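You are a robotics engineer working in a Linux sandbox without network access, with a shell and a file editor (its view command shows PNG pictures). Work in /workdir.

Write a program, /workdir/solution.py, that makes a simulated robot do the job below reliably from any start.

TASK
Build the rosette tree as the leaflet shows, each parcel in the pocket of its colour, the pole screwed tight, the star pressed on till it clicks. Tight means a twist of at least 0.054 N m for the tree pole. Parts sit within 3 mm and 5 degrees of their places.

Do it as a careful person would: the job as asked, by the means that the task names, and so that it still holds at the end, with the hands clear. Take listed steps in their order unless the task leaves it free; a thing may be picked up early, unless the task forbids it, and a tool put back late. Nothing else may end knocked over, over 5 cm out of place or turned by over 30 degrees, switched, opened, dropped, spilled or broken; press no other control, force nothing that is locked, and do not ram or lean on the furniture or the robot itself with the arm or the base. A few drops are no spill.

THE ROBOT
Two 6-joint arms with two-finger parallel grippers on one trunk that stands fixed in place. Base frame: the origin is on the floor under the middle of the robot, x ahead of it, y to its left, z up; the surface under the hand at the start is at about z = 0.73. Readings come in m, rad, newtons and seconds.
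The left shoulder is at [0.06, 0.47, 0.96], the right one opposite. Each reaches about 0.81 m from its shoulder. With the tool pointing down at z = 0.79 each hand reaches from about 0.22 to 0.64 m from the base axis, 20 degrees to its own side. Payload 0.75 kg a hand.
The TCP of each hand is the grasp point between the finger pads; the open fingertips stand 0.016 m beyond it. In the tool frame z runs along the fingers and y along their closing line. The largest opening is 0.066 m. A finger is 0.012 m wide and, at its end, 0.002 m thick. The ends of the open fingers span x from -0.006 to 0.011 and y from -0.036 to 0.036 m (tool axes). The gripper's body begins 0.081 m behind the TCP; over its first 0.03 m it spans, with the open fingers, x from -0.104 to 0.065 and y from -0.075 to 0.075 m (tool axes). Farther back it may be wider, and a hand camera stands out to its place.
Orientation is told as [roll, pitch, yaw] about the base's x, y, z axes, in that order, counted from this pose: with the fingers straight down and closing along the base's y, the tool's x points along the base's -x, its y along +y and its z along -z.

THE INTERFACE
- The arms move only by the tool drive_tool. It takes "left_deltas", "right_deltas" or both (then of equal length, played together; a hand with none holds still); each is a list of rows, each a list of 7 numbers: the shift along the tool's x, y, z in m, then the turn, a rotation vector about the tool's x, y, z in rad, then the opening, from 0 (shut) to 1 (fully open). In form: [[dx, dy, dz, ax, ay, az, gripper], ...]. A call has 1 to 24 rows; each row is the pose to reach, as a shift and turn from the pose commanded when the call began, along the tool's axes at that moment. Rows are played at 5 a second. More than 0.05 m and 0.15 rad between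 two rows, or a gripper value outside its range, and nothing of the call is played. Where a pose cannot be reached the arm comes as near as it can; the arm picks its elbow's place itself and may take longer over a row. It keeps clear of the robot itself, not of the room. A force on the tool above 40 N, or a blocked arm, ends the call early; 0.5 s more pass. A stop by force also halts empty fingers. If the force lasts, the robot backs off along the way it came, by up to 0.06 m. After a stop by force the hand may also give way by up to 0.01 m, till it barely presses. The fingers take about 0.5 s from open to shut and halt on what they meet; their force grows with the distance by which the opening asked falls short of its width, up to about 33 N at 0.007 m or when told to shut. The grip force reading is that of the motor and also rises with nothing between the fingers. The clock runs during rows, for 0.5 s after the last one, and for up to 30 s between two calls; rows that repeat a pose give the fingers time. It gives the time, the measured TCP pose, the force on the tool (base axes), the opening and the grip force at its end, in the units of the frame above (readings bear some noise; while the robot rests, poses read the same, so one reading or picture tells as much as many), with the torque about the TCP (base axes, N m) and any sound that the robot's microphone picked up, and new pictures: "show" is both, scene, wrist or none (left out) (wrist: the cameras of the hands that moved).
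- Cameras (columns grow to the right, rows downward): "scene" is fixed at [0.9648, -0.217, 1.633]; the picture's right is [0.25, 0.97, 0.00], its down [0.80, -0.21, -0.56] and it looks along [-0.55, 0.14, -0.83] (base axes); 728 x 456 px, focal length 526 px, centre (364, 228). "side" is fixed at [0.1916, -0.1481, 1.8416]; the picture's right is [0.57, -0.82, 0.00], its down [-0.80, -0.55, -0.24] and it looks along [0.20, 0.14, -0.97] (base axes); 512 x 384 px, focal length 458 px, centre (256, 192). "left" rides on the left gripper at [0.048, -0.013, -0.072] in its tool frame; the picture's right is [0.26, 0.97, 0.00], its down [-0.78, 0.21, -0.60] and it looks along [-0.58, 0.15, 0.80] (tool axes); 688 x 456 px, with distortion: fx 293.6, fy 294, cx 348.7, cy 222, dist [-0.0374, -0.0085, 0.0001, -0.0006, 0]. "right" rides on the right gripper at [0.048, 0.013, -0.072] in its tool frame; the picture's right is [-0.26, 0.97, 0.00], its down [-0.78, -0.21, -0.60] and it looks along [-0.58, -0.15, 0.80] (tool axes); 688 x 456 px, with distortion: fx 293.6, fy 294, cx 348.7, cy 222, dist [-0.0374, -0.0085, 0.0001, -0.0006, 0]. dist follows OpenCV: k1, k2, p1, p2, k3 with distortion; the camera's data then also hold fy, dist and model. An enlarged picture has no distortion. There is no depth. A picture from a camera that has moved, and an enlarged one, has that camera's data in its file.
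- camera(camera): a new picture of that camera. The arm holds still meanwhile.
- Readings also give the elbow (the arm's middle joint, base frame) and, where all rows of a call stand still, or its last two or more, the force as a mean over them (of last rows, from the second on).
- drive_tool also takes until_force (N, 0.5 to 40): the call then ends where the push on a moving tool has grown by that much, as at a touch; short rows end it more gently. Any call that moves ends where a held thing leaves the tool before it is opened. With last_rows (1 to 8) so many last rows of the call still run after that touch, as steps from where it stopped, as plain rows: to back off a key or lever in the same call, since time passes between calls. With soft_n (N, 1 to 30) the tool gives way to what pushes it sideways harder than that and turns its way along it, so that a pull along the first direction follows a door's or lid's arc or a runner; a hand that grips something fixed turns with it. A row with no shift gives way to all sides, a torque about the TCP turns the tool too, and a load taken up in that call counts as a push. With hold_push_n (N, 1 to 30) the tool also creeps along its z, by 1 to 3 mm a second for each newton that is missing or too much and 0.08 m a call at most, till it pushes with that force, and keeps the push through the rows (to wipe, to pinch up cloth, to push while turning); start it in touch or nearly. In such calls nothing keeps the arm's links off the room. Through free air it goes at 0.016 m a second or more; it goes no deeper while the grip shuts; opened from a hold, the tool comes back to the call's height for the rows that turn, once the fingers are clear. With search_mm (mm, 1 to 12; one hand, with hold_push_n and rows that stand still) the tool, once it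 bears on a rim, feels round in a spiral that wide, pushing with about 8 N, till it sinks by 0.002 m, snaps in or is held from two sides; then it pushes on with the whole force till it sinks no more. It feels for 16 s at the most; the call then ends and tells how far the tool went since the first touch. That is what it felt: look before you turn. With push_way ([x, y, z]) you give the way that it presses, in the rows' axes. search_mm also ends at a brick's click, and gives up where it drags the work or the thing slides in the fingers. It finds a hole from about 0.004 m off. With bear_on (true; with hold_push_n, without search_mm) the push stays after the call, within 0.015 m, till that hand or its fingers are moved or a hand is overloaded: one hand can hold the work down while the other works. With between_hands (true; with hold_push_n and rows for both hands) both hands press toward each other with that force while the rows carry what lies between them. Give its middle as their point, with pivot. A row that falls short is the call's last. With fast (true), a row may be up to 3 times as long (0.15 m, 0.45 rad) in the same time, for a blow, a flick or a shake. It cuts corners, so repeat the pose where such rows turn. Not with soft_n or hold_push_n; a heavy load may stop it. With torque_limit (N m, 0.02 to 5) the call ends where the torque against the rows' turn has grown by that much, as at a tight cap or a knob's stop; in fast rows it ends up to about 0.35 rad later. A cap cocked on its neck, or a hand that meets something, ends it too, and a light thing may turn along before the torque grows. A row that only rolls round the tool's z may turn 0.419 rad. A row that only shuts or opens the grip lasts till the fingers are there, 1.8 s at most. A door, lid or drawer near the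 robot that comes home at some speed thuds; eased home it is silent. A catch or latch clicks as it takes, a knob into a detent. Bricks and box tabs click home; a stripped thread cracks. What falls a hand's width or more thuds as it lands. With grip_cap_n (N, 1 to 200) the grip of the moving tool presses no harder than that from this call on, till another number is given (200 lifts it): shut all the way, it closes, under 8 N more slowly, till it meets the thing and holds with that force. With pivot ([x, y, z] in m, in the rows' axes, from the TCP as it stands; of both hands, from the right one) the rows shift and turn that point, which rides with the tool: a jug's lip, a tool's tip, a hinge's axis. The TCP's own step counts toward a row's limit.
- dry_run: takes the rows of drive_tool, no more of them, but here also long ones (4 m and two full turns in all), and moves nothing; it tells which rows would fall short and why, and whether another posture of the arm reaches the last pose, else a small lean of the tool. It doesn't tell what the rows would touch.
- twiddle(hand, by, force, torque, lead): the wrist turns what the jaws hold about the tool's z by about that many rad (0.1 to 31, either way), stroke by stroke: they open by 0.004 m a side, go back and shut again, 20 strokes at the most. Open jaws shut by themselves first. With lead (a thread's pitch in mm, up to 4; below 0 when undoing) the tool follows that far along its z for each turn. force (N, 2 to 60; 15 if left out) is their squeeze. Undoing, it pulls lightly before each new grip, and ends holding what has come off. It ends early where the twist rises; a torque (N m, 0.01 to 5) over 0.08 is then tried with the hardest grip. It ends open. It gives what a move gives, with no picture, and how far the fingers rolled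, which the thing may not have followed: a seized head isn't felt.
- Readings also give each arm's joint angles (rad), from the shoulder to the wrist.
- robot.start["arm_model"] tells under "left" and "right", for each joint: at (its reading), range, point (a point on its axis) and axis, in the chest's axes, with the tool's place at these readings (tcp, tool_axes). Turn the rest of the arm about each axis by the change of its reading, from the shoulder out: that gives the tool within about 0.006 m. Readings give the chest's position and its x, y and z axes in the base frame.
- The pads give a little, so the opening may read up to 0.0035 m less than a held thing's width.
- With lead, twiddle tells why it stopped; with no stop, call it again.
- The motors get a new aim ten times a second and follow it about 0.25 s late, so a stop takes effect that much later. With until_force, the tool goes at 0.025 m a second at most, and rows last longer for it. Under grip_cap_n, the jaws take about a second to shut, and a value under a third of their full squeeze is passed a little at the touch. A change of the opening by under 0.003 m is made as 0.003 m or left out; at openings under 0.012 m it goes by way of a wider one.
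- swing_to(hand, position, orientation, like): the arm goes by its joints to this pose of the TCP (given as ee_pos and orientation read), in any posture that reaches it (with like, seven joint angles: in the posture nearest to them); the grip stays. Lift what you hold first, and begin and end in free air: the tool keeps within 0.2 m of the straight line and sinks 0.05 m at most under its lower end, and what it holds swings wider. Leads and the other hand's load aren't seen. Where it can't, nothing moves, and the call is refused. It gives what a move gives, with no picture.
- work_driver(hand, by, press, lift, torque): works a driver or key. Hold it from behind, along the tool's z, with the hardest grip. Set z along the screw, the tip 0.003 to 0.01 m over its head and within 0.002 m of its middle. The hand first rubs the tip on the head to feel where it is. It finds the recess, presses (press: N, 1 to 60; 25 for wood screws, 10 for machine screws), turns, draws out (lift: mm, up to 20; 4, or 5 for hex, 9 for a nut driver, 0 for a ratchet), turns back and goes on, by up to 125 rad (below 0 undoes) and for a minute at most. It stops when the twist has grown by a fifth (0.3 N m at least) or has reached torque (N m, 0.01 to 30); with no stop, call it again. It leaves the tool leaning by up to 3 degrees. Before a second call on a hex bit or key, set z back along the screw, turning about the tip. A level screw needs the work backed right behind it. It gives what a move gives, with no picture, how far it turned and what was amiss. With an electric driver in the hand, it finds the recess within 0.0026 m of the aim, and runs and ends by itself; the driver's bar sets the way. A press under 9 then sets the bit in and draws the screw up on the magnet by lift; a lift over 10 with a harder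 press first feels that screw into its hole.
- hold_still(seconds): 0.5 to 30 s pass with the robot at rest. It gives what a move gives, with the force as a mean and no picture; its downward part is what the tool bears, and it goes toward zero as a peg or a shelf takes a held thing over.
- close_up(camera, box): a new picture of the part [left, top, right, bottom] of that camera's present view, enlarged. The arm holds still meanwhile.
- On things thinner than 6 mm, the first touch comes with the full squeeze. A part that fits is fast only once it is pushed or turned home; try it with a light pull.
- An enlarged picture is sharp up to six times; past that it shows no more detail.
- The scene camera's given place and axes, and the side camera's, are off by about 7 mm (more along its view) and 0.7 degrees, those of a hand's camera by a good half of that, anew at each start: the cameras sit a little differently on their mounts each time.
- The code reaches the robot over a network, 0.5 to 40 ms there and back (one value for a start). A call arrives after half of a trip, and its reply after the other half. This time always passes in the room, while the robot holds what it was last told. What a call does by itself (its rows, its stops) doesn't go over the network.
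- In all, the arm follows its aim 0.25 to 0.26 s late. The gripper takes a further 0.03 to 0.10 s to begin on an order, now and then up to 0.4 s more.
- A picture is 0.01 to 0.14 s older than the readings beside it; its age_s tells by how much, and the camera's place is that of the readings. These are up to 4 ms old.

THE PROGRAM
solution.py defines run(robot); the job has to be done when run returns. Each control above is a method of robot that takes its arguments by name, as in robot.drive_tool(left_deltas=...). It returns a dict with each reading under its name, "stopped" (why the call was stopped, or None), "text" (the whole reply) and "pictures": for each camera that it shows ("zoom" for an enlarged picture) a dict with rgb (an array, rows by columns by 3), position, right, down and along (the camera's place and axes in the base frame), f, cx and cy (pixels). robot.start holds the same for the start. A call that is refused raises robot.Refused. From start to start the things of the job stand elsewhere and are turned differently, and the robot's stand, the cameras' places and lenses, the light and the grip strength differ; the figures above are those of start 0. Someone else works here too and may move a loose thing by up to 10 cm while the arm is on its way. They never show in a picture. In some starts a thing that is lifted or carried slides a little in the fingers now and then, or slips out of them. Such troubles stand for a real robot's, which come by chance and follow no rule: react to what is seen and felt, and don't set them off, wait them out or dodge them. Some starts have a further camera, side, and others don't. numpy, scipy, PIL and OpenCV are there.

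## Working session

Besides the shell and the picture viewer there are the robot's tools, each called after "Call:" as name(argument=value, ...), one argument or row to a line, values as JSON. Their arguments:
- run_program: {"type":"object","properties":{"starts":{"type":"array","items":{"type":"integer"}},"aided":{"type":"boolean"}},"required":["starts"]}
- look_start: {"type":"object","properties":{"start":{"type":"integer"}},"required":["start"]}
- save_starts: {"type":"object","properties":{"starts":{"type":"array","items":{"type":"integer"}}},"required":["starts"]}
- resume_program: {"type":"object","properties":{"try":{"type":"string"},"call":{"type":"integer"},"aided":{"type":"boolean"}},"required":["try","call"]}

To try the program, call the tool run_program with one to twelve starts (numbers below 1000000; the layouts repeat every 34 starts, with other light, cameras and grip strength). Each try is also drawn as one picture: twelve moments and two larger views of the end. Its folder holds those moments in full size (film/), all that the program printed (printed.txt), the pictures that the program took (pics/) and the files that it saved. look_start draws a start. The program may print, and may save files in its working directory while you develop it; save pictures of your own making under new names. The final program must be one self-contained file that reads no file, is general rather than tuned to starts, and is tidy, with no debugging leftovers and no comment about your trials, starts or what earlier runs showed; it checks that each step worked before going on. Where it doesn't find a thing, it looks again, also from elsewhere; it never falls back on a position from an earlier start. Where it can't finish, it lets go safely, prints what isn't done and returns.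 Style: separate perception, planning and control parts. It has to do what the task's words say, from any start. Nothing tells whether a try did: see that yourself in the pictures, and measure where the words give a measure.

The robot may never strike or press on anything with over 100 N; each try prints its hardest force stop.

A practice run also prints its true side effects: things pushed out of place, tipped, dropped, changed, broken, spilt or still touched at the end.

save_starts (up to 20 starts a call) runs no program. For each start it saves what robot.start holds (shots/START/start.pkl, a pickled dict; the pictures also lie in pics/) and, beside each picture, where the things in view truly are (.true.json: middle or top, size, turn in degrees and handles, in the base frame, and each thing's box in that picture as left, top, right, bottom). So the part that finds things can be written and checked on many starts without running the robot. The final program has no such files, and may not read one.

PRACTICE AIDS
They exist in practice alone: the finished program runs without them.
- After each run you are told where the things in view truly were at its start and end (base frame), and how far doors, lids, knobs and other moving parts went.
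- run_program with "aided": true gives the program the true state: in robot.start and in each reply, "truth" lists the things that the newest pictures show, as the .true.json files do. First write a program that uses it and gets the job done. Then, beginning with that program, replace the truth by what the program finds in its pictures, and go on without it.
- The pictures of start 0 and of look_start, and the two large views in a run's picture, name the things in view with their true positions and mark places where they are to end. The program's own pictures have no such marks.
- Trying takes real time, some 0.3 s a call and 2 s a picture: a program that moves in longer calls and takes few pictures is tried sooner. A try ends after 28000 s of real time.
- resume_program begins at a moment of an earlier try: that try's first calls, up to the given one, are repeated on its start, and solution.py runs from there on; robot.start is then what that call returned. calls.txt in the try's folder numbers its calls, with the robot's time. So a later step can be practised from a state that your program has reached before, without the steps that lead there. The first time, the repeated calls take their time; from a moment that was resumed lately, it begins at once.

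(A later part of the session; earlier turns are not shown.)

```bash
cd /workdir && cat src/65_build*
```

```text
# =============================================================================================
# Control: building the tree
# =============================================================================================

class Builder(Crew):
    """Puts the parts in their places.

    attempts:   how often the held part may still be brought to its seat before it is taken anew
    brought:    the part that was last brought to its seat and is not yet known to be there
    unfastened: the pole or the star that is set on but not yet fast, with its run
    rescues:    how many parts may still be shifted ahead of time
    reseatings: how often the star may still be taken off again to be set straight
    """

    SETBACKS, STEPS, ATTEMPTS = 16, 240, 5

    def __init__(self, robot):
        super().__init__(robot)
        self.attempts, self.brought, self.unfastened, self.rescues, self.reseatings = 0, None, None, 4, 2

    # ----- checks

    def check_base(self, view, screens):
        scene = self.scene
        fit = gauge(BASE, [view], scene.base, [0.002] * 3 + [0.004, 0.004, 0.02], 0.007, scene.others() + screens)
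        if fit.support < 0.35:
            raise Trouble("the base is not where it was seen")
        scene.move_base(fit.pose)

    def check_seated(self, part, views, seat):
        """Counts a part as placed if pictures show it in its seat."""
        part.pose, part.spread = seat, [0.002, 0.002, 0.002, 0.05, 0.05, 0.1]
        self.check_lying(part, views, 0.006)
        tilted = part.kind == "parcel" and angle_between(part.pose.R[:, 2], seat.R[:, 2]) > 0.08
        if tilted or abs(part.pose.p[2] - seat.p[2]) > (0.004 if part.kind == "parcel" else 0.0065):
            part.pose = part.pose if part.kind == "parcel" else None
            raise Trouble(f"the {part.name} does not sit in its place")
        part.pose, part.placed, self.brought = Pose(seat.R, self.scene.seat(part).p), True, None

    def inspect(self, part, pose):
        """Close pictures from two sides of where a part may be, by whichever arm can take them."""
        middle, screens = pose.apply(part.solid.middle), self.scene.others(part)
        for arm in self.arms.values():
            with contextlib.suppress(Trouble):
                self.park(arm.mate)
                arm.grip(FULL_OPENING)
                stops = vantages(arm, self.planner.room(arm), poses_facing(arm, middle), None, [(part.solid, pose)], screens)
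                return self.watch(arm, stops, middle, part.sight + 0.012)
        raise Trouble("no arm finds a place to look from")

    def post_watcher(self, run, tools, targets, screens=()):
        """The two postures, the lower one last, in which the free hand sees some targets and is clear of a run."""
        watcher = run.arm.mate
        watcher.grip(FULL_OPENING)
        room = self.planner.room(watcher, [shape for q in run.joints for shape in arm_blocks(run.arm, q)])
        stops = vantages(watcher, room, tools, None, targets, [*self.scene.others(self.scene.pole), *run.arm.hand, *screens])
        return sorted(stops, key=lambda q: -watcher.links.forward(q).p[2])

    def adopt(self, arm, seen):
        """Takes over the held part's tilt as the other hand saw it; gives the shift from that hand's world into this one's."""
        held = arm.pose @ arm.hold
        held = held.turned(seen.R @ held.R.T, arm.pose.apply(PADS))
        arm.hold = arm.pose.inverse() @ held
        return held.apply(arm.part.tip) - seen.apply(arm.part.tip)

    # ----- the parcels

    def seat_parcel(self, arm, run):
        """Measures the parcel against its pocket and lowers it in."""
        scene, part = self.scene, arm.part
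        pocket = scene.base.inverse() @ run.poses[3] @ arm.hold

        def tool(height):
            return scene.base @ pocket.shifted((POCKET_DEPTH + height) * UP) @ arm.hold.inverse()

        def check_upright():
            if angle_between((arm.pose @ arm.hold).R[:, 2], UP) > 0.1:
                raise Trouble(f"the {part.name} has tipped in the hand")

        self.travel(arm, run.joints[0])
        self.check_held(arm)
        check_upright()
        arm.line(tool(0.007), pace=0.6)
        self.check_base(self.check_held(arm, 0.045), [(part.solid, arm.pose @ arm.hold)])
        tip = arm.hold.apply(part.tip)
        arm.home_in(tool(0.002), tip)
        for height in (-0.0005, -0.003, -0.006):
            arm.edge_to(tool(height), tip)
        self.check_held(arm)
        if (scene.base.inverse() @ arm.pose @ arm.hold).apply(part.tip)[2] > -0.0035:
            raise Trouble(f"the {part.name} does not go into its pocket")
        view = self.let_go(arm, run.opening, run.poses[-1].p - run.poses[-2].p)
        self.check_seated(part, [view], scene.base @ pocket)

    # ----- the pole

    def watch_foot(self, run):
        """Has the free hand look at the pole's foot from two sides and stay there; gives the pictures."""
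        base, watcher = self.scene.base, run.arm.mate
        stops = self.post_watcher(run, poses_facing(watcher, base.p + 0.01 * UP), [(POLE_HEEL, base)])
        return self.watch(watcher, stops, base.p + 0.02 * UP, 0.05)

    def check_hanging_pole(self, arm, run):
        """Has the free hand measure the held pole against the base."""
        scene, foot = self.scene, Pose(None, -POLE_LENGTH * UP)
        arm.relax()
        views = self.watch_foot(run)
        held = arm.pose @ arm.hold
        views = [anchored_on_base(view, scene, [(POLE, held)]) for view in views]
        screens = [*scene.others(), (BASE, scene.base)]
        fit = gauge_crosswise(POLE_FOOT, views, held @ foot, [0.004] * 3 + [0.05, 0.05, 0.001], 0.012, screens)
        if fit.support < 0.5:
            raise Trouble("the pole's foot is not in sight")
        shift = self.adopt(arm, fit.pose @ foot.inverse())
        arm.hold = arm.pose.inverse() @ (arm.pose @ arm.hold).shifted(-shift[2] * UP)
        scene.move_base(scene.base.shifted(shift * [1, 1, 0]))

    def pole_gap(self, watcher):
        """How high the foot of the pole stands over the base."""
        scene = self.scene
        view = anchored_on_base(watcher.look(scene.base.p + 0.02 * UP, 0.05), scene)
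        return gauge_gap(view, scene.base, scene.others(scene.pole) + view.screens)

    def seat_pole(self, arm, run):
        """Sets the pole's stud into the base while the other hand watches, and screws it tight."""
        scene, pole = self.scene, arm.part
        upright = scene.base.inverse() @ run.poses[1] @ arm.hold

        def tool(gap):
            return scene.base @ upright.shifted(gap * UP) @ arm.hold.inverse()

        self.travel(arm, run.joints[0])
        with contextlib.suppress(Askew):
            self.check_held(arm)
        arm.line(tool(STUD_LENGTH + 0.012), pace=0.6)
        self.check_hanging_pole(arm, run)
        tip = arm.hold.apply(pole.tip)
        arm.line(tool(STUD_LENGTH + 0.007), pace=0.6)
        arm.home_in(tool(STUD_LENGTH + 0.002), tip, tolerance=0.0005)
        for depth in (0.0005, 0.0025, 0.0045):
            arm.edge_to(tool(STUD_LENGTH - depth), tip)
        with contextlib.suppress(Trouble):
            self.check_hanging_pole(arm, run)
        x, y, z = (scene.base.inverse() @ arm.pose @ arm.hold).apply(pole.tip)
        if z > -0.0017 or math.hypot(x, y) > 0.004:
            raise Trouble("the pole's stud does not go into the base")
        run.poses[1] = tool(0)
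        pole.pose, arm.part, self.unfastened = scene.seat(pole), None, (pole, run)
        self.screw(arm, run)

    def screw(self, arm, run):
        """Turns the pole stroke by stroke until it is down and twice resists well over the twist that is asked."""
        scene, pole = self.scene, self.scene.pole
        angle = (len(run.poses) - 2) * 2 * np.pi / pole.turns
        grasp, gap, turned_when_down, resisted = scene.base.inverse() @ run.poses[1], np.inf, 0.0, 0

        def turn(goal, sink=0.0, **options):
            """Takes the hand round the pole, to an angle from where the strokes begin."""
            start = arm.pose
            by = goal - rot_log(start.R @ (scene.base @ grasp).R.T)[2]
            shares = np.linspace(0, 1, int(abs(by) / 0.12) + 2)[1:]
            arm.through([start.turned(rot_z(by * share), scene.base.p).shifted(-UP * sink * share) for share in shares], **options)

        for _ in range(int(50 / angle)):
            if arm.opening:
                arm.home_in(scene.base @ grasp, lead=0 * UP, tolerance=0.001)
                arm.grip(0, rows=5, grip_cap_n=pole.squeeze if gap > 0.0015 else HARDEST_GRIP)
            if arm.width < 0.003:
                pole.pose = self.unfastened = None
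                raise Missing("the pole does not stand in the base")
            try:
                turn(-angle, 0.001, torque_limit=SAFE_TWIST)
                resisted = 0
            except Resisted:
                resisted += 1
            arm.relax()
            arm.grip(run.opening)
            gap = self.pole_gap(arm.mate)
            turned_when_down += angle * (gap < 0.0006)
            if gap < 0.0006 and (resisted >= 2 or turned_when_down > 10):
                pole.placed, self.unfastened = True, None
                return arm.line(backed_off(arm.pose), pace=0.6)
            turn(0)
        raise Trouble("the pole does not come tight")

    # ----- what goes onto the pole

    def gauge_from_aside(self, arm, views):
        """The pose of the held part in pictures of the other hand."""
        part = arm.part
        pose, support = gauge_shown(part, views, arm.pose @ arm.hold, arm.hand, arm.width, self.scene.others(part))
        if support < 0.45:
            raise Askew(f"the {part.name} does not sit well in the hand")
        return pose

    def watch_entry(self, arm, run):
        """Has the free hand measure the held part against the pole's top and stay there.

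        Gives the top's pose as the holding arm has to take it, and a means to see the part again from there.
        """
        scene, part, top, watcher = self.scene, arm.part, self.scene.pole.pose, arm.mate
        held, tall = arm.pose @ arm.hold, part.solid.quads[..., 2].max() - part.tip[2]
        middle, radius, shown = top.p + tall / 2 * UP, max(0.04 + tall / 2, part.radius), (part.gripped(arm.width, 0), held)
        tools = poses_facing(watcher, held.apply(part.tip), (1.1, 1.22, 1.34))
        stops = self.post_watcher(run, tools, [(POLE_TOP, top), shown], [shown])
        stops.sort(key=lambda q: abs(unit(watcher.links.forward(q).p - top.p) @ arm.pose.R[:, 1]))
        views = self.watch(watcher, stops, middle + 0.012 * UP, radius)
        changes = [bearings(view, POLE_TOP, top, 0.3, [*scene.others(scene.pole), (part.solid, held)]) for view in views]
        shift = self.adopt(arm, self.gauge_from_aside(arm, [view.moved(change) for view, change in zip(views, changes)]))
        return top.shifted(shift), lambda: watcher.look(middle - 0.018 * UP, radius).moved(changes[-1].shifted(shift))

    def enter(self, arm, axes, top, look):
        """Works the held part, with some axes, onto the pole's top; each step is checked in a picture from `look`."""
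        part, depth, most = arm.part, -0.002, np.array([0.0015, 0.0015, 0.004])

        def tool(depth):
            return Pose(axes, top.apply(-depth * UP - part.tip)) @ arm.hold.inverse()

        arm.line(tool(-0.009), pace=0.6)
        arm.home_in(tool(depth), arm.hold.apply(part.tip))
        for _ in range(16):
            for stride in part.strides:
                arm.edge_to(tool(depth + stride), arm.hold.apply(part.tip))
            arm.relax()
            view, held, pads = look(), arm.pose @ arm.hold, arm.pose.apply(PADS)
            seen, across = self.gauge_from_aside(arm, [view]), sight_axes(view, top.p)[1:]
            slip = across.T @ across @ ((seen @ held.inverse()).apply(pads) - pads)
            arm.hold = arm.pose.inverse() @ held.shifted(np.clip(slip, -most, most))
            x, y, z = top.inverse().apply((arm.pose @ arm.hold).apply(part.tip))
            depth, off, tilt = -z, math.hypot(x, y), angle_between(seen.R[:, 2], top.R[:, 2])
            if tilt > 0.35 or off > 0.005:
                break
            if depth > part.entered and tilt < 0.16:
                return
            if off > 0.0008:
                arm.edge_to(tool(depth), arm.hold.apply(part.tip))
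        raise Trouble(f"the {part.name} does not go onto the pole")

    def thread(self, arm, run):
        """Sets the held part on the pole's top while the other hand watches, and guides it down to its seat."""
        scene, part, axes = self.scene, arm.part, (run.poses[3] @ arm.hold).R
        arm.sounds.clear()
        hover = Pose(axes, scene.pole.pose.apply(0.028 * UP - part.tip))
        self.travel(arm, arm.links.inverse(hover @ arm.hold.inverse(), run.joints[0]))
        with contextlib.suppress(Askew):
            self.check_held(arm)
        top, look = self.watch_entry(arm, run)
        if angle_between((arm.pose @ arm.hold).R[:, 2], top.R[:, 2]) > 0.16:
            raise Trouble(f"the {part.name} has tipped in the hand")
        self.enter(arm, axes, top, look)
        seat = Pose(axes, scene.seat(part).p + top.p - scene.pole.pose.p)
        arm.line(seat.shifted(0.0025 * UP) @ arm.hold.inverse(), pace=0.5)
        view = self.let_go(arm, run.opening, run.poses[-1].p - run.poses[-2].p)
        if part.kind != "star":
            return self.check_seated(part, [view], seat)
        part.pose, part.spread = seat.shifted(0.004 * UP), [0.002, 0.002, 0.004, 0.05, 0.05, 0.1]
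        self.park(arm.mate)
        self.press_star(part, run)

    def check_star(self, arm, star):
        """Measures the star on the pole. One that sits askew counts as a loose part that is to be taken again."""
        self.check_lying(star, [arm.look(star.pose.p + 0.02 * UP, star.sight)], 0.008)
        turns = [rot_log(star.pose.R @ seat.R.T) for seat in star.alike(self.scene.seat(star))]
        if self.reseatings and np.abs(turns * np.array([0.6, 0.6, 1])).max(1).min() > 0.07:
            self.reseatings -= 1
            raise Trouble("the star sits askew on the pole")

    def press_star(self, star, run):
        """Bears on the star's shoulders, harder and harder, until it clicks."""
        def clicked():
            return any("snap" in sound or "click" in sound for sound in arm.sounds)

        arm, start, self.unfastened = run.arm, run.arm.pose, None
        self.check_star(arm, star)
        self.unfastened = star, run
        pads = [0.0105 * np.sign(-start.R[2, 0]), 0.001, 0.004]
        tool = Pose(start.R, star.pose.apply(0.0365 * UP) - start.R @ pads)
        arm.line(start.shifted(0.04 * UP), pace=0.6)
        arm.grip(0.022)
        arm.line(tool.shifted(0.02 * UP), pace=0.6)
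        arm.home_in(tool.shifted(0.002 * UP), lead=0.006 * UP)
        arm.nudge(tool.shifted(-0.001 * UP), free=False)
        rest = arm.motor
        for force in range(2, 42, 2):
            if clicked() or arm.force[2] > 34:
                break
            arm.press(rest, force)
        arm.relax()
        arm.line(arm.pose.shifted(0.025 * UP), pace=0.6)
        arm.line(backed_off(arm.pose), pace=0.6)
        if not clicked():
            raise Trouble("the star has not clicked")
        star.placed, self.unfastened, self.brought = True, None, None

    # ----- the job

    def run_errand(self, errand):
        self.attempts = 0
        self.take(errand.part, errand.take)
        if errand.spot:
            return self.put_down(self.holder, errand.spot)
        self.attempts = self.ATTEMPTS * (2 if errand.part.kind == "pole" else 1)

    def deliver(self, arm):
        """Brings the held part to its seat."""
        part, self.attempts = arm.part, self.attempts - 1
        self.park(arm.mate)
        run = self.planner.put(arm, part, self.taken.grasp.firm, arm.hold)
        if not run:
            self.attempts = 0
            raise Trouble(f"the {part.name} cannot be brought on as it is held")
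        self.brought = part
        {"parcel": self.seat_parcel, "pole": self.seat_pole}.get(part.kind, self.thread)(arm, run)

    def fasten(self, part, run):
        """Goes back to the pole or the star that is not fast yet."""
        arm = run.arm
        self.park(arm.mate)
        arm.grip(run.opening)
        tool = backed_off(run.poses[1]) if part.kind == "pole" else run.poses[-1]
        self.travel(arm, arm.links.inverse(tool, run.joints[1]))
        if part.kind == "star":
            return self.press_star(part, run)
        self.watch_foot(run)
        arm.line(run.poses[1], pace=0.6)
        self.screw(arm, run)

    def seek_on_tree(self, part):
        """Looks whether a part that was brought has got to its seat after all, or has stuck on the pole's top."""
        scene = self.scene
        if part.kind not in ("pole", "star"):
            with contextlib.suppress(Trouble):
                seat = scene.seat(part)
                self.check_seated(part, self.inspect(part, seat), seat)
        if scene.pole.placed and not part.pose:
            with contextlib.suppress(Trouble):
                pose, spread = scene.cocked_poses(part)[0]
                views = self.inspect(part, pose)
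                part.pose, part.spread = pose, spread
                self.check_lying(part, views, 0.006)

    def recover(self):
        """Gets the hands clear, and free unless they may try again; then seeks what is not known to be somewhere."""
        scene = self.scene
        for arm in self.arms.values():
            self.get_clear(arm)
        if self.holder and self.attempts:
            return
        if self.holder:
            self.brought = None
            self.put_down(self.holder)
        if self.brought and not self.brought.pose:
            self.seek_on_tree(self.brought)
        if not all(part.pose for part in scene.parts):
            self.survey([part for part in scene.loose() if not self.unfastened or part is not self.unfastened[0]])
            self.rescues = max(self.rescues, 1)

    def step(self):
        """Does the next thing that has to be done."""
        scene = self.scene
        if not scene.base:
            self.first_survey()
            if not all(part.pose for part in scene.parts):
                raise Missing("not all parts have been found")
        elif self.unfastened:
            self.fasten(*self.unfastened)
        elif self.holder:
            self.deliver(self.holder)
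        elif self.rescues:
            errand = self.planner.rescue()
            self.rescues = self.rescues - 1 if errand else 0
            if errand:
                self.run_errand(errand)
        elif errand := self.planner.next_errand():
            self.run_errand(errand)
        else:
            for part in scene.due():
                part.pose = None
            raise Missing(f"there is no way to bring the {part.name}")

    def build(self):
        """Works until all is placed or one part has met too many setbacks; gives the last trouble, if any is left."""
        trouble, setbacks = None, collections.Counter()
        for _ in range(self.STEPS):
            left = len(self.scene.loose())
            if not left or setbacks[left] > self.SETBACKS:
                break
            try:
                if trouble and self.scene.base:
                    self.recover()
                else:
                    self.step()
                trouble = None
            except (Trouble, ValueError, IndexError, cv2.error) as new:
                trouble = new
                setbacks[left] += 1
        return trouble

    def finish(self):
        """Lays down what is still held and takes both hands away."""
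        for arm in self.arms.values() if self.scene.base else ():
            with contextlib.suppress(Trouble):
                self.get_clear(arm)
                if arm.part:
                    self.put_down(arm)
            with contextlib.suppress(Trouble):
                self.park(arm)


def run(robot):
    builder = Builder(robot)
    trouble = builder.build()
    builder.finish()
    left = [part.name for part in builder.scene.loose()]
    print(f"Not done ({trouble}); not in place: {', '.join(left)}" if left else "The tree is built.")
```

```bash
cd /workdir && cat src/00_header.py src/10_geometry.py src/15_shapes.py src/20_control.py
```

```text
"""Builds the rosette tree: parcels, pole, trunk, rosettes with beads between them, and the star."""

import collections
import contextlib
import copy
import functools
import itertools
import math

import cv2
import numpy as np
from scipy.sparse.csgraph import dijkstra
from scipy.spatial.transform import Rotation

FULL_OPENING, HARDEST_GRIP = 0.066, 200
TABLE, MAT = 0.730, 0.739
SAFE_TWIST = 1.5 * 0.054
# =============================================================================================
# Geometry and kinematics
# =============================================================================================

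UP = np.array([0.0, 0.0, 1.0])
TOOL_DOWN = np.diag([-1.0, 1.0, -1.0])


def unit(v):
    return v / np.linalg.norm(v, axis=-1, keepdims=True)


def wrap(angle, period=2 * np.pi):
    return (angle + period / 2) % period - period / 2


def rot_z(a):
    c, s = math.cos(a), math.sin(a)
    return np.array([[c, -s, 0.0], [s, c, 0.0], [0.0, 0.0, 1.0]])


def rot_y(a):
    c, s = math.cos(a), math.sin(a)
    return np.array([[c, 0.0, s], [0.0, 1.0, 0.0], [-s, 0.0, c]])


def rot_exp(vector):
    return cv2.Rodrigues(np.asarray(vector, float))[0]


def rot_log(matrix):
    return Rotation.from_matrix(matrix).as_rotvec()


def rot_between(a, b):
    """The smallest rotation that takes the unit vector a to b."""
    axis = np.cross(a, b)
    sine = np.linalg.norm(axis)
    return np.eye(3) if sine < 1e-9 else rot_exp(axis / sine * math.atan2(sine, a @ b))


def angle_between(a, b):
    return math.atan2(np.linalg.norm(np.cross(a, b)), a @ b)


def level(heading):
    return np.array([math.cos(heading), math.sin(heading), 0.0])


def tool_axes(heading, lean):
    """Tool axes with a level closing line, the fingers leaning from straight down to `heading`."""
    return rot_z(heading) @ rot_y(-lean) @ TOOL_DOWN


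class Pose:
    """A rigid transform with the rotation R and the position p."""

    def __init__(self, R=None, p=(0.0, 0.0, 0.0)):
        self.R = np.eye(3) if R is None else R
        self.p = np.array(p, float)

    def __matmul__(self, other):
        return Pose(self.R @ other.R, self.R @ other.p + self.p)

    def inverse(self):
        return Pose(self.R.T, -self.R.T @ self.p)

    def apply(self, points):
        return np.asarray(points) @ self.R.T + self.p

    def shifted(self, shift):
        return Pose(self.R, self.p + shift)

    def turned(self, rotation, centre):
        return Pose(rotation @ self.R, rotation @ (self.p - centre) + centre)

    def gap(self, other):
        """Distance and angle to another pose."""
        cosine = (np.sum(self.R * other.R) - 1) / 2
        return np.linalg.norm(self.p - other.p), math.acos(min(1.0, max(-1.0, cosine)))

    def towards(self, other, part):
        turn = rot_exp(part * rot_log(self.R.T @ other.R))
        return Pose(self.R @ turn, self.p + part * (other.p - self.p))


class Linkage:
    """One arm's kinematics. Joints: waist, shoulder, elbow, forearm roll, wrist pitch, roll."""

    JOINTS = [0, 1, 3, 4, 5, 6]

    def __init__(self, model, chest):
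        points = np.array(model["point"])[self.JOINTS]
        axes = np.array(model["axis"])[self.JOINTS]
        forearm, hand = points[4] - points[2], np.array(model["tcp"]) - points[4]
        self.signs = np.sign([axes[0, 2], 1, 1, axes[3] @ forearm, 1, axes[5] @ hand])
        at = self.from_readings(model["at"])
        self.shoulder = points[1] + np.round(chest, 2)
        self.upper = (rot_z(at[0]) @ rot_y(at[1])).T @ (points[2] - points[1]) * [1, 0, 1]
        self.forearm, self.hand = np.linalg.norm(forearm), np.linalg.norm(hand)
        self.limits = np.sort(np.array(model["range"])[self.JOINTS] * self.signs[:, None]) + [0.1, -0.1]
        self.limits[1, 1] += 0.075

    def from_readings(self, angles):
        return np.array(angles)[self.JOINTS] * self.signs

    def to_readings(self, q):
        return np.insert(q * self.signs, 2, 0.0).tolist()

    def within_limits(self, q):
        return bool(((q > self.limits[:, 0]) & (q < self.limits[:, 1])).all())

    def chain(self, q):
        """Elbow, wrist, tool pose and the joints' axes."""
        waist = rot_z(q[0])
        fore = waist @ rot_y(q[1] + q[2])
        rolled = fore @ rot_z(q[3])
        R = rolled @ rot_y(q[4]) @ rot_z(q[5])
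        elbow = self.shoulder + waist @ rot_y(q[1]) @ self.upper
        wrist = elbow + self.forearm * fore[:, 2]
        axes = np.array([UP, waist[:, 1], waist[:, 1], fore[:, 2], rolled[:, 1], R[:, 2]])
        return elbow, wrist, Pose(R, wrist + self.hand * R[:, 2]), axes

    def forward(self, q):
        return self.chain(q)[2]

    def jacobian(self, q):
        elbow, wrist, tool, axes = self.chain(q)
        origins = np.array([self.shoulder, self.shoulder, elbow, wrist, wrist, wrist])
        return np.vstack([np.cross(axes, tool.p - origins).T, axes.T])

    def inverse(self, pose, near=None):
        """Joint angles for a pose, with the wrist posture nearest to `near`; None if too far."""
        x, y, z = pose.p - self.hand * pose.R[:, 2] - self.shoulder
        upper, crook = math.hypot(self.upper[0], self.upper[2]), math.atan2(*self.upper[::2])
        cosine = (x * x + y * y + z * z - upper ** 2 - self.forearm ** 2) / (2 * upper * self.forearm)
        if abs(cosine) >= 1:
            return None
        bend = math.acos(cosine)
        rise = math.atan2(self.forearm * math.sin(bend), upper + self.forearm * cosine)
        arm = [math.atan2(y, x), math.atan2(math.hypot(x, y), z) - rise - crook, bend + crook]
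        rest = (rot_z(arm[0]) @ rot_y(arm[1] + arm[2])).T @ pose.R
        roll, pitch = math.atan2(rest[1, 2], rest[0, 2]), math.acos(min(1.0, max(-1.0, rest[2, 2])))
        if abs(wrap(roll - (0.0 if near is None else near[3]))) > np.pi / 2:
            roll, pitch = wrap(roll + np.pi), -pitch
        last = (rot_z(roll) @ rot_y(pitch)).T @ rest
        return np.array(arm + [roll, pitch, math.atan2(last[1, 0], last[0, 0])])
# =============================================================================================
# The shapes of the parts and of the hand
# =============================================================================================

class Solid:
    """A surface of quadrilaterals that knows which of its edges a camera sees.

    Each loft is a stack of closed rings, listed so that the outside is on the right when one
    walks along the rings' own way (counter-clockwise) with the next ring overhead. It comes with
    one material per band; bands whose material is None only hide other things.
    """

    def __init__(self, *lofts):
        self.lofts, quads, materials, edges, sides = lofts, [], [], [], []
        for rings, bands in lofts:
            count, first = rings.shape[1], len(quads)
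            for k, j in itertools.product(range(len(bands)), range(count)):
                here, after = first + k * count + j, (j + 1) % count
                quads.append([rings[k, j], rings[k, after], rings[k + 1, after], rings[k + 1, j]])
                materials.append(bands[k])
                edges.append([rings[k, after], rings[k + 1, after]])
                sides.append([here, here - j + after])
                if k:
                    edges.append([rings[k, j], rings[k, after]])
                    sides.append([here, here - count])
        self.quads, self.materials = np.array(quads), np.array(materials, object)
        normals = np.cross(self.quads[:, 2] - self.quads[:, 0], self.quads[:, 3] - self.quads[:, 1])
        self.areas, self.normals = np.linalg.norm(normals, axis=1) / 2, unit(normals)
        drawn = np.array([m is not None for m in materials])[np.array(sides)].all(1)
        self.edges, self.sides = np.array(edges)[drawn], np.array(sides)[drawn]
        self.sharp = (self.normals[self.sides[:, 0]] * self.normals[self.sides[:, 1]]).sum(1) < 0.8

    @property
    def middle(self):
        return self.edges.mean((0, 1))

    def joined(self, others):
        """This solid together with others, each given with its pose in this one's frame."""
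        return Solid(*self.lofts, *((pose.apply(rings), bands) for other, pose in others for rings, bands in other.lofts))

    def squashed(self, factor):
        """This solid made narrower along y."""
        return Solid(*((rings * [1, factor, 1], bands) for rings, bands in self.lofts))

    def cloud(self, spacing):
        """Points all over the surface, about `spacing` apart."""
        points = []
        for a, b, c, d in self.quads:
            u, v = (np.linspace(0, 1, int(np.linalg.norm(spans, axis=1).max() / spacing) + 2)[:, None]
                    for spans in ([b - a, c - d], [d - a, c - b]))
            points.append(((a + u * (b - a)) * (1 - v[:, None]) + (d + u * (c - d)) * v[:, None]).reshape(-1, 3))
        points = np.concatenate(points)
        return points[np.unique(np.round(points / spacing / 0.7), axis=0, return_index=True)[1]]

    def facing(self, eye):
        return ((eye - self.quads[:, 0]) * self.normals).sum(1) > 0

    def hides(self, points, eye):
        """Which points lie behind this solid, seen from `eye`."""
        front = self.facing(eye)
        quads, normals, rays = self.quads[front] - eye, self.normals[front], points - eye
        walls = np.cross(np.roll(quads, -1, axis=1), quads)
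        within = (rays @ walls.reshape(-1, 3).T).reshape(len(points), len(quads), 4).min(2) >= -1e-14
        return (within & (rays @ normals.T < (quads[:, 0] * normals).sum(1) - 1.5e-4)).any(1)

    def outline(self, eye, spacing):
        """Points and directions along the creases and contours that are seen from `eye`."""
        front = self.facing(eye)[self.sides].sum(1)
        edges = self.edges[(front == 1) | (self.sharp & (front == 2))]
        spans = edges[:, 1] - edges[:, 0]
        ends = np.cumsum(np.linalg.norm(spans, axis=1))
        places = np.arange(spacing / 2, ends[-1], spacing)
        which = np.searchsorted(ends, places)
        along = unit(spans[which])
        points = edges[which, 1] - along * (ends[which] - places)[:, None]
        seen = ~self.hides(points, eye)
        return points[seen], along[seen]


def ring(xy, z):
    return np.c_[xy, np.full(len(xy), z)]


def lathe(profile, bands, count=24):
    """A loft round the z axis through (radius, height) points in millimetres, from the foot up."""
    angles = np.arange(count) * 2 * np.pi / count
    circle = np.c_[np.cos(angles), np.sin(angles)] * 2 / (1 + math.cos(np.pi / count))
    return np.array([ring(r * circle, z) for r, z in profile]) / 1000, bands


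def prism(polygon, profile, bands, centre=(0, 0)):
    """A loft of a polygon through (scale, height) points, in millimetres."""
    return np.array([ring(scale * np.array(polygon) + centre, z) for scale, z in profile]) / 1000, bands


SQUARE = [(0.5, -0.5), (0.5, 0.5), (-0.5, 0.5), (-0.5, -0.5)]
CROSS = [rot_z(k * np.pi / 2)[:2, :2] @ corner for k in range(4) for corner in [(13.1, -2.05), (13.1, 2.05), (2.05, 2.05)]]
BORE = [(6.5, 0), (5.55, -0.95)]
POCKETS = [(colour, np.array([0.036 * x, 0.036 * y, -0.008]))
           for colour, x, y in [("blue", 1, 1), ("blue", -1, -1), ("red", 1, -1), ("red", -1, 1)]]
BASE_HEIGHT, POCKET_DEPTH, POLE_LENGTH, STUD_LENGTH = 0.022, 0.008, 0.230, 0.0065

# Each part's frame lies in the middle of its top; the star's at the mouth of its socket.
BEAD = Solid(lathe([(5.55, -9.05), (6.5, -10), (8.8, -10), (10.1, -8.5), (10.8, -6.7), (11, -5), (10.8, -3.3),
                    (10.1, -1.5), (8.8, 0)] + BORE + [(5.55, -9.05)], ["bore"] + ["red"] * 8 + ["bore"] * 2))
TRUNK = Solid(lathe([(0, -50), (13, -50), (13, -0.2), (12.8, 0)] + BORE + [(5.55, -49)], ["brown"] * 4 + ["bore"] * 2))
CUP = Solid(lathe([(0, -32), (14, -32), (14, 0), (6.3, 0), (6.3, -20)], ["wood"] * 3 + ["bore"]))
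POLE = Solid(lathe([(0, -236.5), (3, -236.5), (3, -230), (5, -230), (5, -1.8), (3.2, 0), (0, 0)],
                   ["steel"] * 2 + ["wood"] * 4))
POLE_TOP = Solid(lathe([(5, -30), (5, -1.8), (3.2, 0), (0, 0)], ["wood"] * 3))
POLE_FOOT = Solid(lathe([(0, -6.5), (3, -6.5), (3, 0), (5, 0), (5, 60)], ["steel"] * 2 + ["wood"] * 2))
POLE_HEEL = Solid(lathe([(0, 0), (5, 0), (5, 5)], ["wood"] * 2))
PARCEL = Solid(prism(SQUARE, [(0, -24), (23, -24), (26, -22.45), (26, 0), (0, 0)], ["paper"] * 4),
               prism(CROSS, [(1, -21.5), (1, 0.2), (0, 0.2)], ["ribbon"] * 2))
POST = Solid(lathe([(0, -9), (4, -9), (4, 0), (0, 0)], ["wood"] * 3))
LEAFLET = Solid(prism([(0, -215), (4, -215), (4, 215), (0, 215)], [(1, 0), (1, 330), (0.9, 331)], ["paper"] * 2))


def base_solid(size=120, pocket=27, hole=3.5):
    lofts = [prism(SQUARE, [(size, -8), (size, 0), (size - 1, 0)], ["brown"] * 2),
             lathe([(8, 0), (hole, 0), (hole, -8)], ["brown", "bore"])]
    for colour, floor in POCKETS:
        rings, bands = prism(SQUARE, [(size / 2, 0), (pocket, 0), (pocket, -8), (0, -8)],
                             ["brown", "brown", colour], 1000 * floor[:2])
        rings[0, :, :2] += np.sign(floor[:2]) * size / 4000 - floor[:2]
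        lofts.append((rings, bands))
    return Solid(*lofts)


BASE = base_solid()


def rosette_solid(radius, foot):
    """The hub in the hull of the pleats, which only hides things."""
    hull = [(0, -15), (radius, -foot), (radius, 5.4 - foot), (11.1, -11.7)]
    return Solid(lathe(hull + [(11, -11.6), (11, 0)] + BORE + [(5.55, -14)], [None] * 4 + ["wood"] * 2 + ["bore"] * 2))


def pleated_solid(radius, foot, count, phase):
    """The hub and the zigzag rim of a rosette whose pleats are turned by some share of a pleat."""
    rim = [(radius - 0.2, -foot - 0.1), (radius, -foot), (radius - 0.2, 0.1 - foot)]
    rings, bands = lathe([(10.5, -15.1), *rim, (10.5, -14.9)], [None, "card", "card", None], 2 * count)
    rings[:, ::2, 2] += np.array([3.3, 5.5, 5.5, 5.5, 3.3])[:, None] / 1000
    hub = lathe([(5.55, -15), (11, -15), (11, 0)] + BORE + [(5.55, -15)], [None] + ["wood"] * 2 + ["bore"] * 2)
    return Solid((rings @ rot_z(2 * np.pi * phase / count).T, bands), hub)


def star_solid():
    angles = np.pi / 2 + np.arange(10) * np.pi / 5
    points = np.c_[np.cos(angles), np.sin(angles)] * np.tile([25, 12.3], 5)[:, None]
    rings, bands = prism(points, [(0, -4), (1, -4), (1, 4), (0, 4)], ["glitter"] * 3, (0, 27))
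    socket = lathe([(5.3, 10), (5.3, 1), (6.3, 0), (9.7, 0), (9.7, 16), (0, 16)], ["bore"] * 2 + ["gold"] * 3)
    return Solid((rings[..., [2, 0, 1]], bands), socket)


STAR = star_solid()


PADS = np.array([0.004, 0.0, 0.012])


@functools.lru_cache(64)
def fingers(width):
    """Both fingers at an opening, in the tool's frame."""
    sections = [(-72, -20, 20, 7.5, 29), (-52, -29, 28, 6.8, 28), (-34, -22.5, 17, 5.0, 25), (16.3, -1.6, 8.3, 0, 1.6)]
    rings = np.array([ring([(x1, y0), (x1, y1), (x0, y1), (x0, y0)], z) for z, x0, x1, y0, y1 in sections])
    rings = np.r_[rings, rings[-1:] * 0 + rings[-1].mean(0)] / 1000 + [0, width / 2, 0]
    return Solid(*[(side + [0, 0.001, 0], [None] * 4) for side in (rings, rings[:, ::-1] * [1, -1, 1])])


def slab(outline, y0, y1):
    """A part of the hand: an outline in the tool's x and z, drawn out along y."""
    rings, bands = prism(outline, [(0, y0), (1, y0), (1, y1), (0, y1)], [None] * 3, np.zeros(2))
    rings[[0, -1], :, :2] = rings[1, :, :2].mean(0)
    return rings[..., [0, 2, 1]], bands


def hand_body(side):
    """The fingers' rail, the motor and wrist, the hand's camera, and the bracket opposite."""
    camera = 13 if side == "right" else -13
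    return Solid(slab([(-35, -72), (30, -72), (30, -102), (-35, -102)], -75, 75),
                 slab([(-35, -102), (35, -102), (35, -225), (-35, -225)], -40, 40),
                 slab([(43, -71), (65, -71), (65, -93), (30, -105), (30, -90)], camera - 14, camera + 14),
                 slab([(-35, -95), (-95, -88), (-104, -93), (-113, -115), (-80, -135), (-35, -125)], -35, 35))
# =============================================================================================
# Control
# =============================================================================================

class Trouble(Exception):
    """A step did not go as planned."""


class Missing(Trouble):
    """A part is not where it was believed to be."""


class Askew(Trouble):
    """A part does not sit in the hand as it was believed to."""


class Resisted(Trouble):
    """A turn has met the torque at which it was to end."""


class Arm:
    """Moves one arm to true poses, making up for its encoder offsets, sag and friction.

    `motor` holds the joint angles as the motors read them, `q` the true ones. `part` is what the
    hand holds and `hold` that part's pose in the tool's frame. `mate` is the other arm.
    """

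    ROW_SHIFT, ROW_TURN, ROW_JOINT = 0.04, 0.13, 0.2
    AT_REST = np.array([3, 3, 3, 8, 8, 8]) * 1e-4
    STIFFNESS = np.array([58, 300, 380, 60, 60, 20])

    def __init__(self, robot, side):
        self.robot, self.side = robot, side
        self.links = Linkage(robot.start["arm_model"][side], robot.start["chest position"])
        self.offsets, self.lens_error = np.zeros(6), Pose()
        self.learned_lag = {1: np.zeros(6), -1: np.zeros(6)}
        self.opening, self.sounds, self.rested = FULL_OPENING, [], False
        self.part = self.hold = self.mate = self.reply = None
        self.read(robot.start)
        self.aim, self.aim_joints = self.links.forward(self.motor), self.motor.copy()
        self.lens = View(robot.start["pictures"][side], side)
        self.mount = self.aim.inverse() @ self.lens.read
        self.body = hand_body(side)
        self.body_points = self.body.cloud(0.012)

    # ----- readings

    def read(self, reply):
        """Takes over the readings of a reply; the fine TCP reading refines the coarse joints."""
        def own(name):
            return reply[f"{self.side}_{name}"]
        coarse = self.links.from_readings(own("joint angles"))
        model = self.links.forward(coarse)
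        axes = Rotation.from_euler("xyz", own("orientation")).as_matrix() @ TOOL_DOWN
        miss = np.r_[own("ee_pos") - model.p, rot_log(axes @ model.R.T)]
        weights = 1 / np.array([1e-4] * 3 + [1.2e-3] * 3)
        J = self.links.jacobian(coarse) * weights[:, None]
        self.motor = coarse + np.linalg.solve(J.T @ J + np.eye(6) / 7e-4 ** 2, J.T @ (miss * weights))
        self.width, self.force = own("grip_width"), np.array(own("force"))

    def note(self, reply):
        """Takes over the reply to a move of this arm; the other one has crept meanwhile."""
        self.read(reply)
        self.mate.read(reply)
        self.sounds += [line for line in reply["text"].splitlines() if line.startswith("heard")]
        self.reply, self.rested = reply, False

    @property
    def q(self):
        return self.motor + self.offsets

    @property
    def pose(self):
        return self.links.forward(self.q)

    @property
    def hand(self):
        """The fingers and the hand's body, each with its pose."""
        return [(fingers(self.width), self.pose), (self.body, self.pose)]

    def lag(self, q, way):
        """How far each joint stands from its command while it turns in the direction `way`."""
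        _, _, tool, axes = self.links.chain(q)
        upper, fore = math.sin(q[1] + 0.2), math.sin(q[1] + q[2])
        _, hand, _, roll, pitch, _ = axes @ np.cross(UP, tool.R[:, 2])
        rising = np.array([-3.2, -3.3 + 8 * upper + 1.1 * fore + 3.5 * hand, -4.5 + 4.2 * fore + 1.7 * hand,
                           -3.5 + 4.9 * roll - 1.1 * abs(roll), -4.5 + 4.9 * pitch - 1.1 * abs(pitch), -4.5])
        falling = np.array([2.4, 5.6 + 28.8 * upper + 21.5 * fore + 4.9 * hand, 14 * fore - 1.9 * hand,
                            4.5 + 4.9 * roll + 1.1 * abs(roll), 2.8 + 4.9 * pitch + 1.1 * abs(pitch), 3.0])
        return ((rising / 1000 + self.learned_lag[1]) * (1 + way)
                + (falling / 1000 + self.learned_lag[-1]) * (1 - way)) / 2

    # ----- moves

    def play(self, commands, **options):
        """Plays motor commands, one a row, in as few calls as the row limits allow."""
        rows, last = [], self.aim
        for command in commands:
            pose = self.links.forward(command)
            shift, turn = last.gap(pose)
            parts = int(max(shift / 0.049, turn / 0.147)) + 1
            rows += [last.towards(pose, k / parts) for k in range(1, parts)] + [pose]
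            last = pose
        for first in range(0, len(rows), 24):
            batch, back = rows[first:first + 24], self.aim.inverse()
            deltas = [[*step.p, *rot_log(step.R), self.opening / FULL_OPENING] for step in (back @ row for row in batch)]
            try:
                self.note(self.robot.drive_tool(**{f"{self.side}_deltas": np.array(deltas).tolist()}, **options))
            except self.robot.Refused as refusal:
                raise Trouble(f"a move of the {self.side} arm was refused: {refusal}") from None
            self.aim = batch[-1]
            if self.interrupted():
                gaps = [np.abs(command - self.aim_joints).max() for command in commands]
                return self.play(commands[np.argmin(gaps):], **options)
        self.aim_joints = np.array(commands[-1])

    def aim_at(self, q):
        """Goes by the joints to true angles, after which the command is known exactly; False if refused."""
        command = q - self.offsets - self.lag(q, np.clip((q - self.q) / 0.01, -1, 1))
        pose = self.links.forward(command)
        angles = Rotation.from_matrix(pose.R @ TOOL_DOWN).as_euler("xyz")
        try:
            self.note(self.robot.swing_to(hand=self.side, position=pose.p.tolist(), orientation=angles.tolist(),
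                                          like=self.links.to_readings(command)))
        except self.robot.Refused:
            return False
        self.aim, self.aim_joints = pose, command
        return True

    def interrupted(self):
        """Whether the last move ended early on a false alarm; a real cause is raised."""
        stop = self.reply["stopped"] or "out of reach" * ("out of reach" in self.reply["text"])
        if stop and (not self.aim_at(self.q) or self.reply["stopped"]):
            self.aim, self.aim_joints = self.links.forward(self.motor), self.motor
        if self.part and self.width < 0.004:
            part, self.part = self.part, None
            raise Missing(f"the {part.name} is not in the hand")
        if stop and "left the tool" not in stop:
            raise (Resisted if "torque grew" in stop else Trouble)(f"the {self.side} arm did not get there: {stop}")
        return bool(stop)

    def swing(self, q):
        """Goes by the joints to true angles, in shorter legs where the long one is refused."""
        if not self.aim_at(q):
            if np.abs(q - self.q).max() < 0.1:
                raise Trouble(f"the {self.side} arm cannot swing there")
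            self.swing((self.q + q) / 2)
            self.swing(q)
        elif self.interrupted():
            self.swing(q)

    def follow(self, path, pace=1.0, rest=1, **options):
        """Goes through true joint waypoints, leading each joint by its friction."""
        points = [self.q]
        for target in path:
            start = points[-1]
            probes = [self.links.forward(start + (target - start) * k / 4) for k in range(5)]
            shift, turn = 4 * np.max([a.gap(b) for a, b in zip(probes, probes[1:])], axis=0)
            size = max(shift / self.ROW_SHIFT, turn / self.ROW_TURN, np.abs(target - start).max() / self.ROW_JOINT)
            count = int(size / pace) + 1
            points += [start + (target - start) * k / count for k in range(1, count + 1)]
        commands = [q - self.offsets - self.lag(q, np.clip((q - before) / self.AT_REST / 2, -1, 1))
                    for before, q in zip(points, points[1:])]
        self.play(commands + commands[-1:] * rest, **options)

    def through(self, poses, **options):
        path = [self.q]
        for pose in poses:
            path.append(self.links.inverse(pose, path[-1]))
            if path[-1] is None:
                raise Trouble(f"a pose is out of the {self.side} arm's reach")
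        self.follow(path[1:], **options)

    def line(self, goal, **options):
        """Goes straight to a pose."""
        start = self.pose
        shift, turn = start.gap(goal)
        count = int(max(shift / 0.02, turn / 0.1)) + 1
        self.through([start.towards(goal, k / count) for k in range(1, count + 1)], **options)

    def nudge(self, goal, point=np.zeros(3), free=True):
        """One short step to a pose near by; gives by how much a point of the tool's frame misses.

        In free air it also learns the joints' lag.
        """
        now, scale = self.pose, np.array([1, 1, 1, 0.06, 0.06, 0.06])
        miss = np.r_[goal.apply(point) - now.apply(point), rot_log(goal.R @ now.R.T)]
        J = self.links.jacobian(self.q)
        J[:3] += np.cross(J[3:].T, now.R @ point).T
        J *= scale[:, None]
        step = np.linalg.solve(J.T @ J + 0.012 ** 2 * np.eye(6), J.T @ (miss * scale))
        way = np.sign(step) * (np.abs(step) > self.AT_REST)
        target = self.motor + step * np.abs(way)
        self.play([target - self.lag(self.q, way)] * 2)
        for sense, learned in self.learned_lag.items():
            learned[:3] += (0.5 * free * np.clip(self.motor - target, -0.008, 0.008) * (way == sense))[:3]
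        return self.pose.apply(point) - goal.apply(point)

    def home_in(self, goal, point=np.zeros(3), lead=0.003 * UP, tolerance=0.0006):
        """Comes to a pose in shrinking steps from one side, until it is there within the tolerance."""
        for share in (1, 0.4, 0, 0, 0, 0, 0):
            miss = self.nudge(goal.shifted(share * lead), point)
            if not share and np.linalg.norm(miss * [1, 1, 0.6]) < tolerance:
                break

    def edge_to(self, goal, point):
        """Steps down towards a pose until it is in line with it, whether it is held up above it or gets beyond."""
        for _ in range(3):
            miss = self.nudge(goal, point, free=False)
            if np.linalg.norm(miss[:2]) < 0.0007:
                break
            goal = goal.shifted(min(miss[2], 0) * UP)

    def press(self, rest, force):
        """Bears down with a force from the motor angles at which it rests on something."""
        J = self.links.jacobian(self.q)
        way = -np.sign(J[2]) * (np.abs(J[2]) > 0.02)
        self.play([rest - self.lag(self.q, way) - force * J[2] / self.STIFFNESS] * 2)

    def relax(self):
        """Takes the strain out of the joints, so that they creep less."""
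        self.play([self.motor - self.lag(self.q, 0)])
        self.rested = True

    def grip(self, opening, rows=3, **options):
        """Sets the fingers' opening, in metres, and waits for them."""
        self.opening = opening
        self.play([self.aim_joints] * rows, **options)

    # ----- the hand's camera

    def true_camera(self, view):
        """Where the camera truly was when it took a picture."""
        mount = self.links.forward(view.motor).inverse() @ view.read
        return self.links.forward(view.motor + self.offsets) @ self.lens_error @ mount

    def camera_at(self, tool):
        """The hand's camera as it stands, or would stand, with the tool at a pose."""
        self.lens.pose = tool @ self.lens_error @ self.mount
        return self.lens

    def look(self, point=None, radius=None):
        """Takes a picture at rest, enlarged to a radius round a point if those are given."""
        if not self.rested:
            self.relax()
        if point is None:
            reply = self.robot.camera(camera=self.side)
        else:
            lens = self.camera_at(self.pose)
            size = np.array(lens.size)
            zoom = np.clip(size[1] / 2 / lens.K[0, 0] * np.linalg.norm(point - lens.pose.p) / radius, 1, 6)
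            corner = np.clip(lens.project(point) - size / zoom / 2, 0, size - size / zoom)
            reply = self.robot.close_up(camera=self.side, box=np.r_[corner, corner + size / zoom].astype(int).tolist())
        view = View(reply["pictures"][self.side if point is None else "zoom"], self.side)
        view.motor, view.tool, view.width = self.motor, self.pose, self.width
        view.pose = self.true_camera(view)
        view.screens = [(fingers(self.width), view.tool)]
        return view
```

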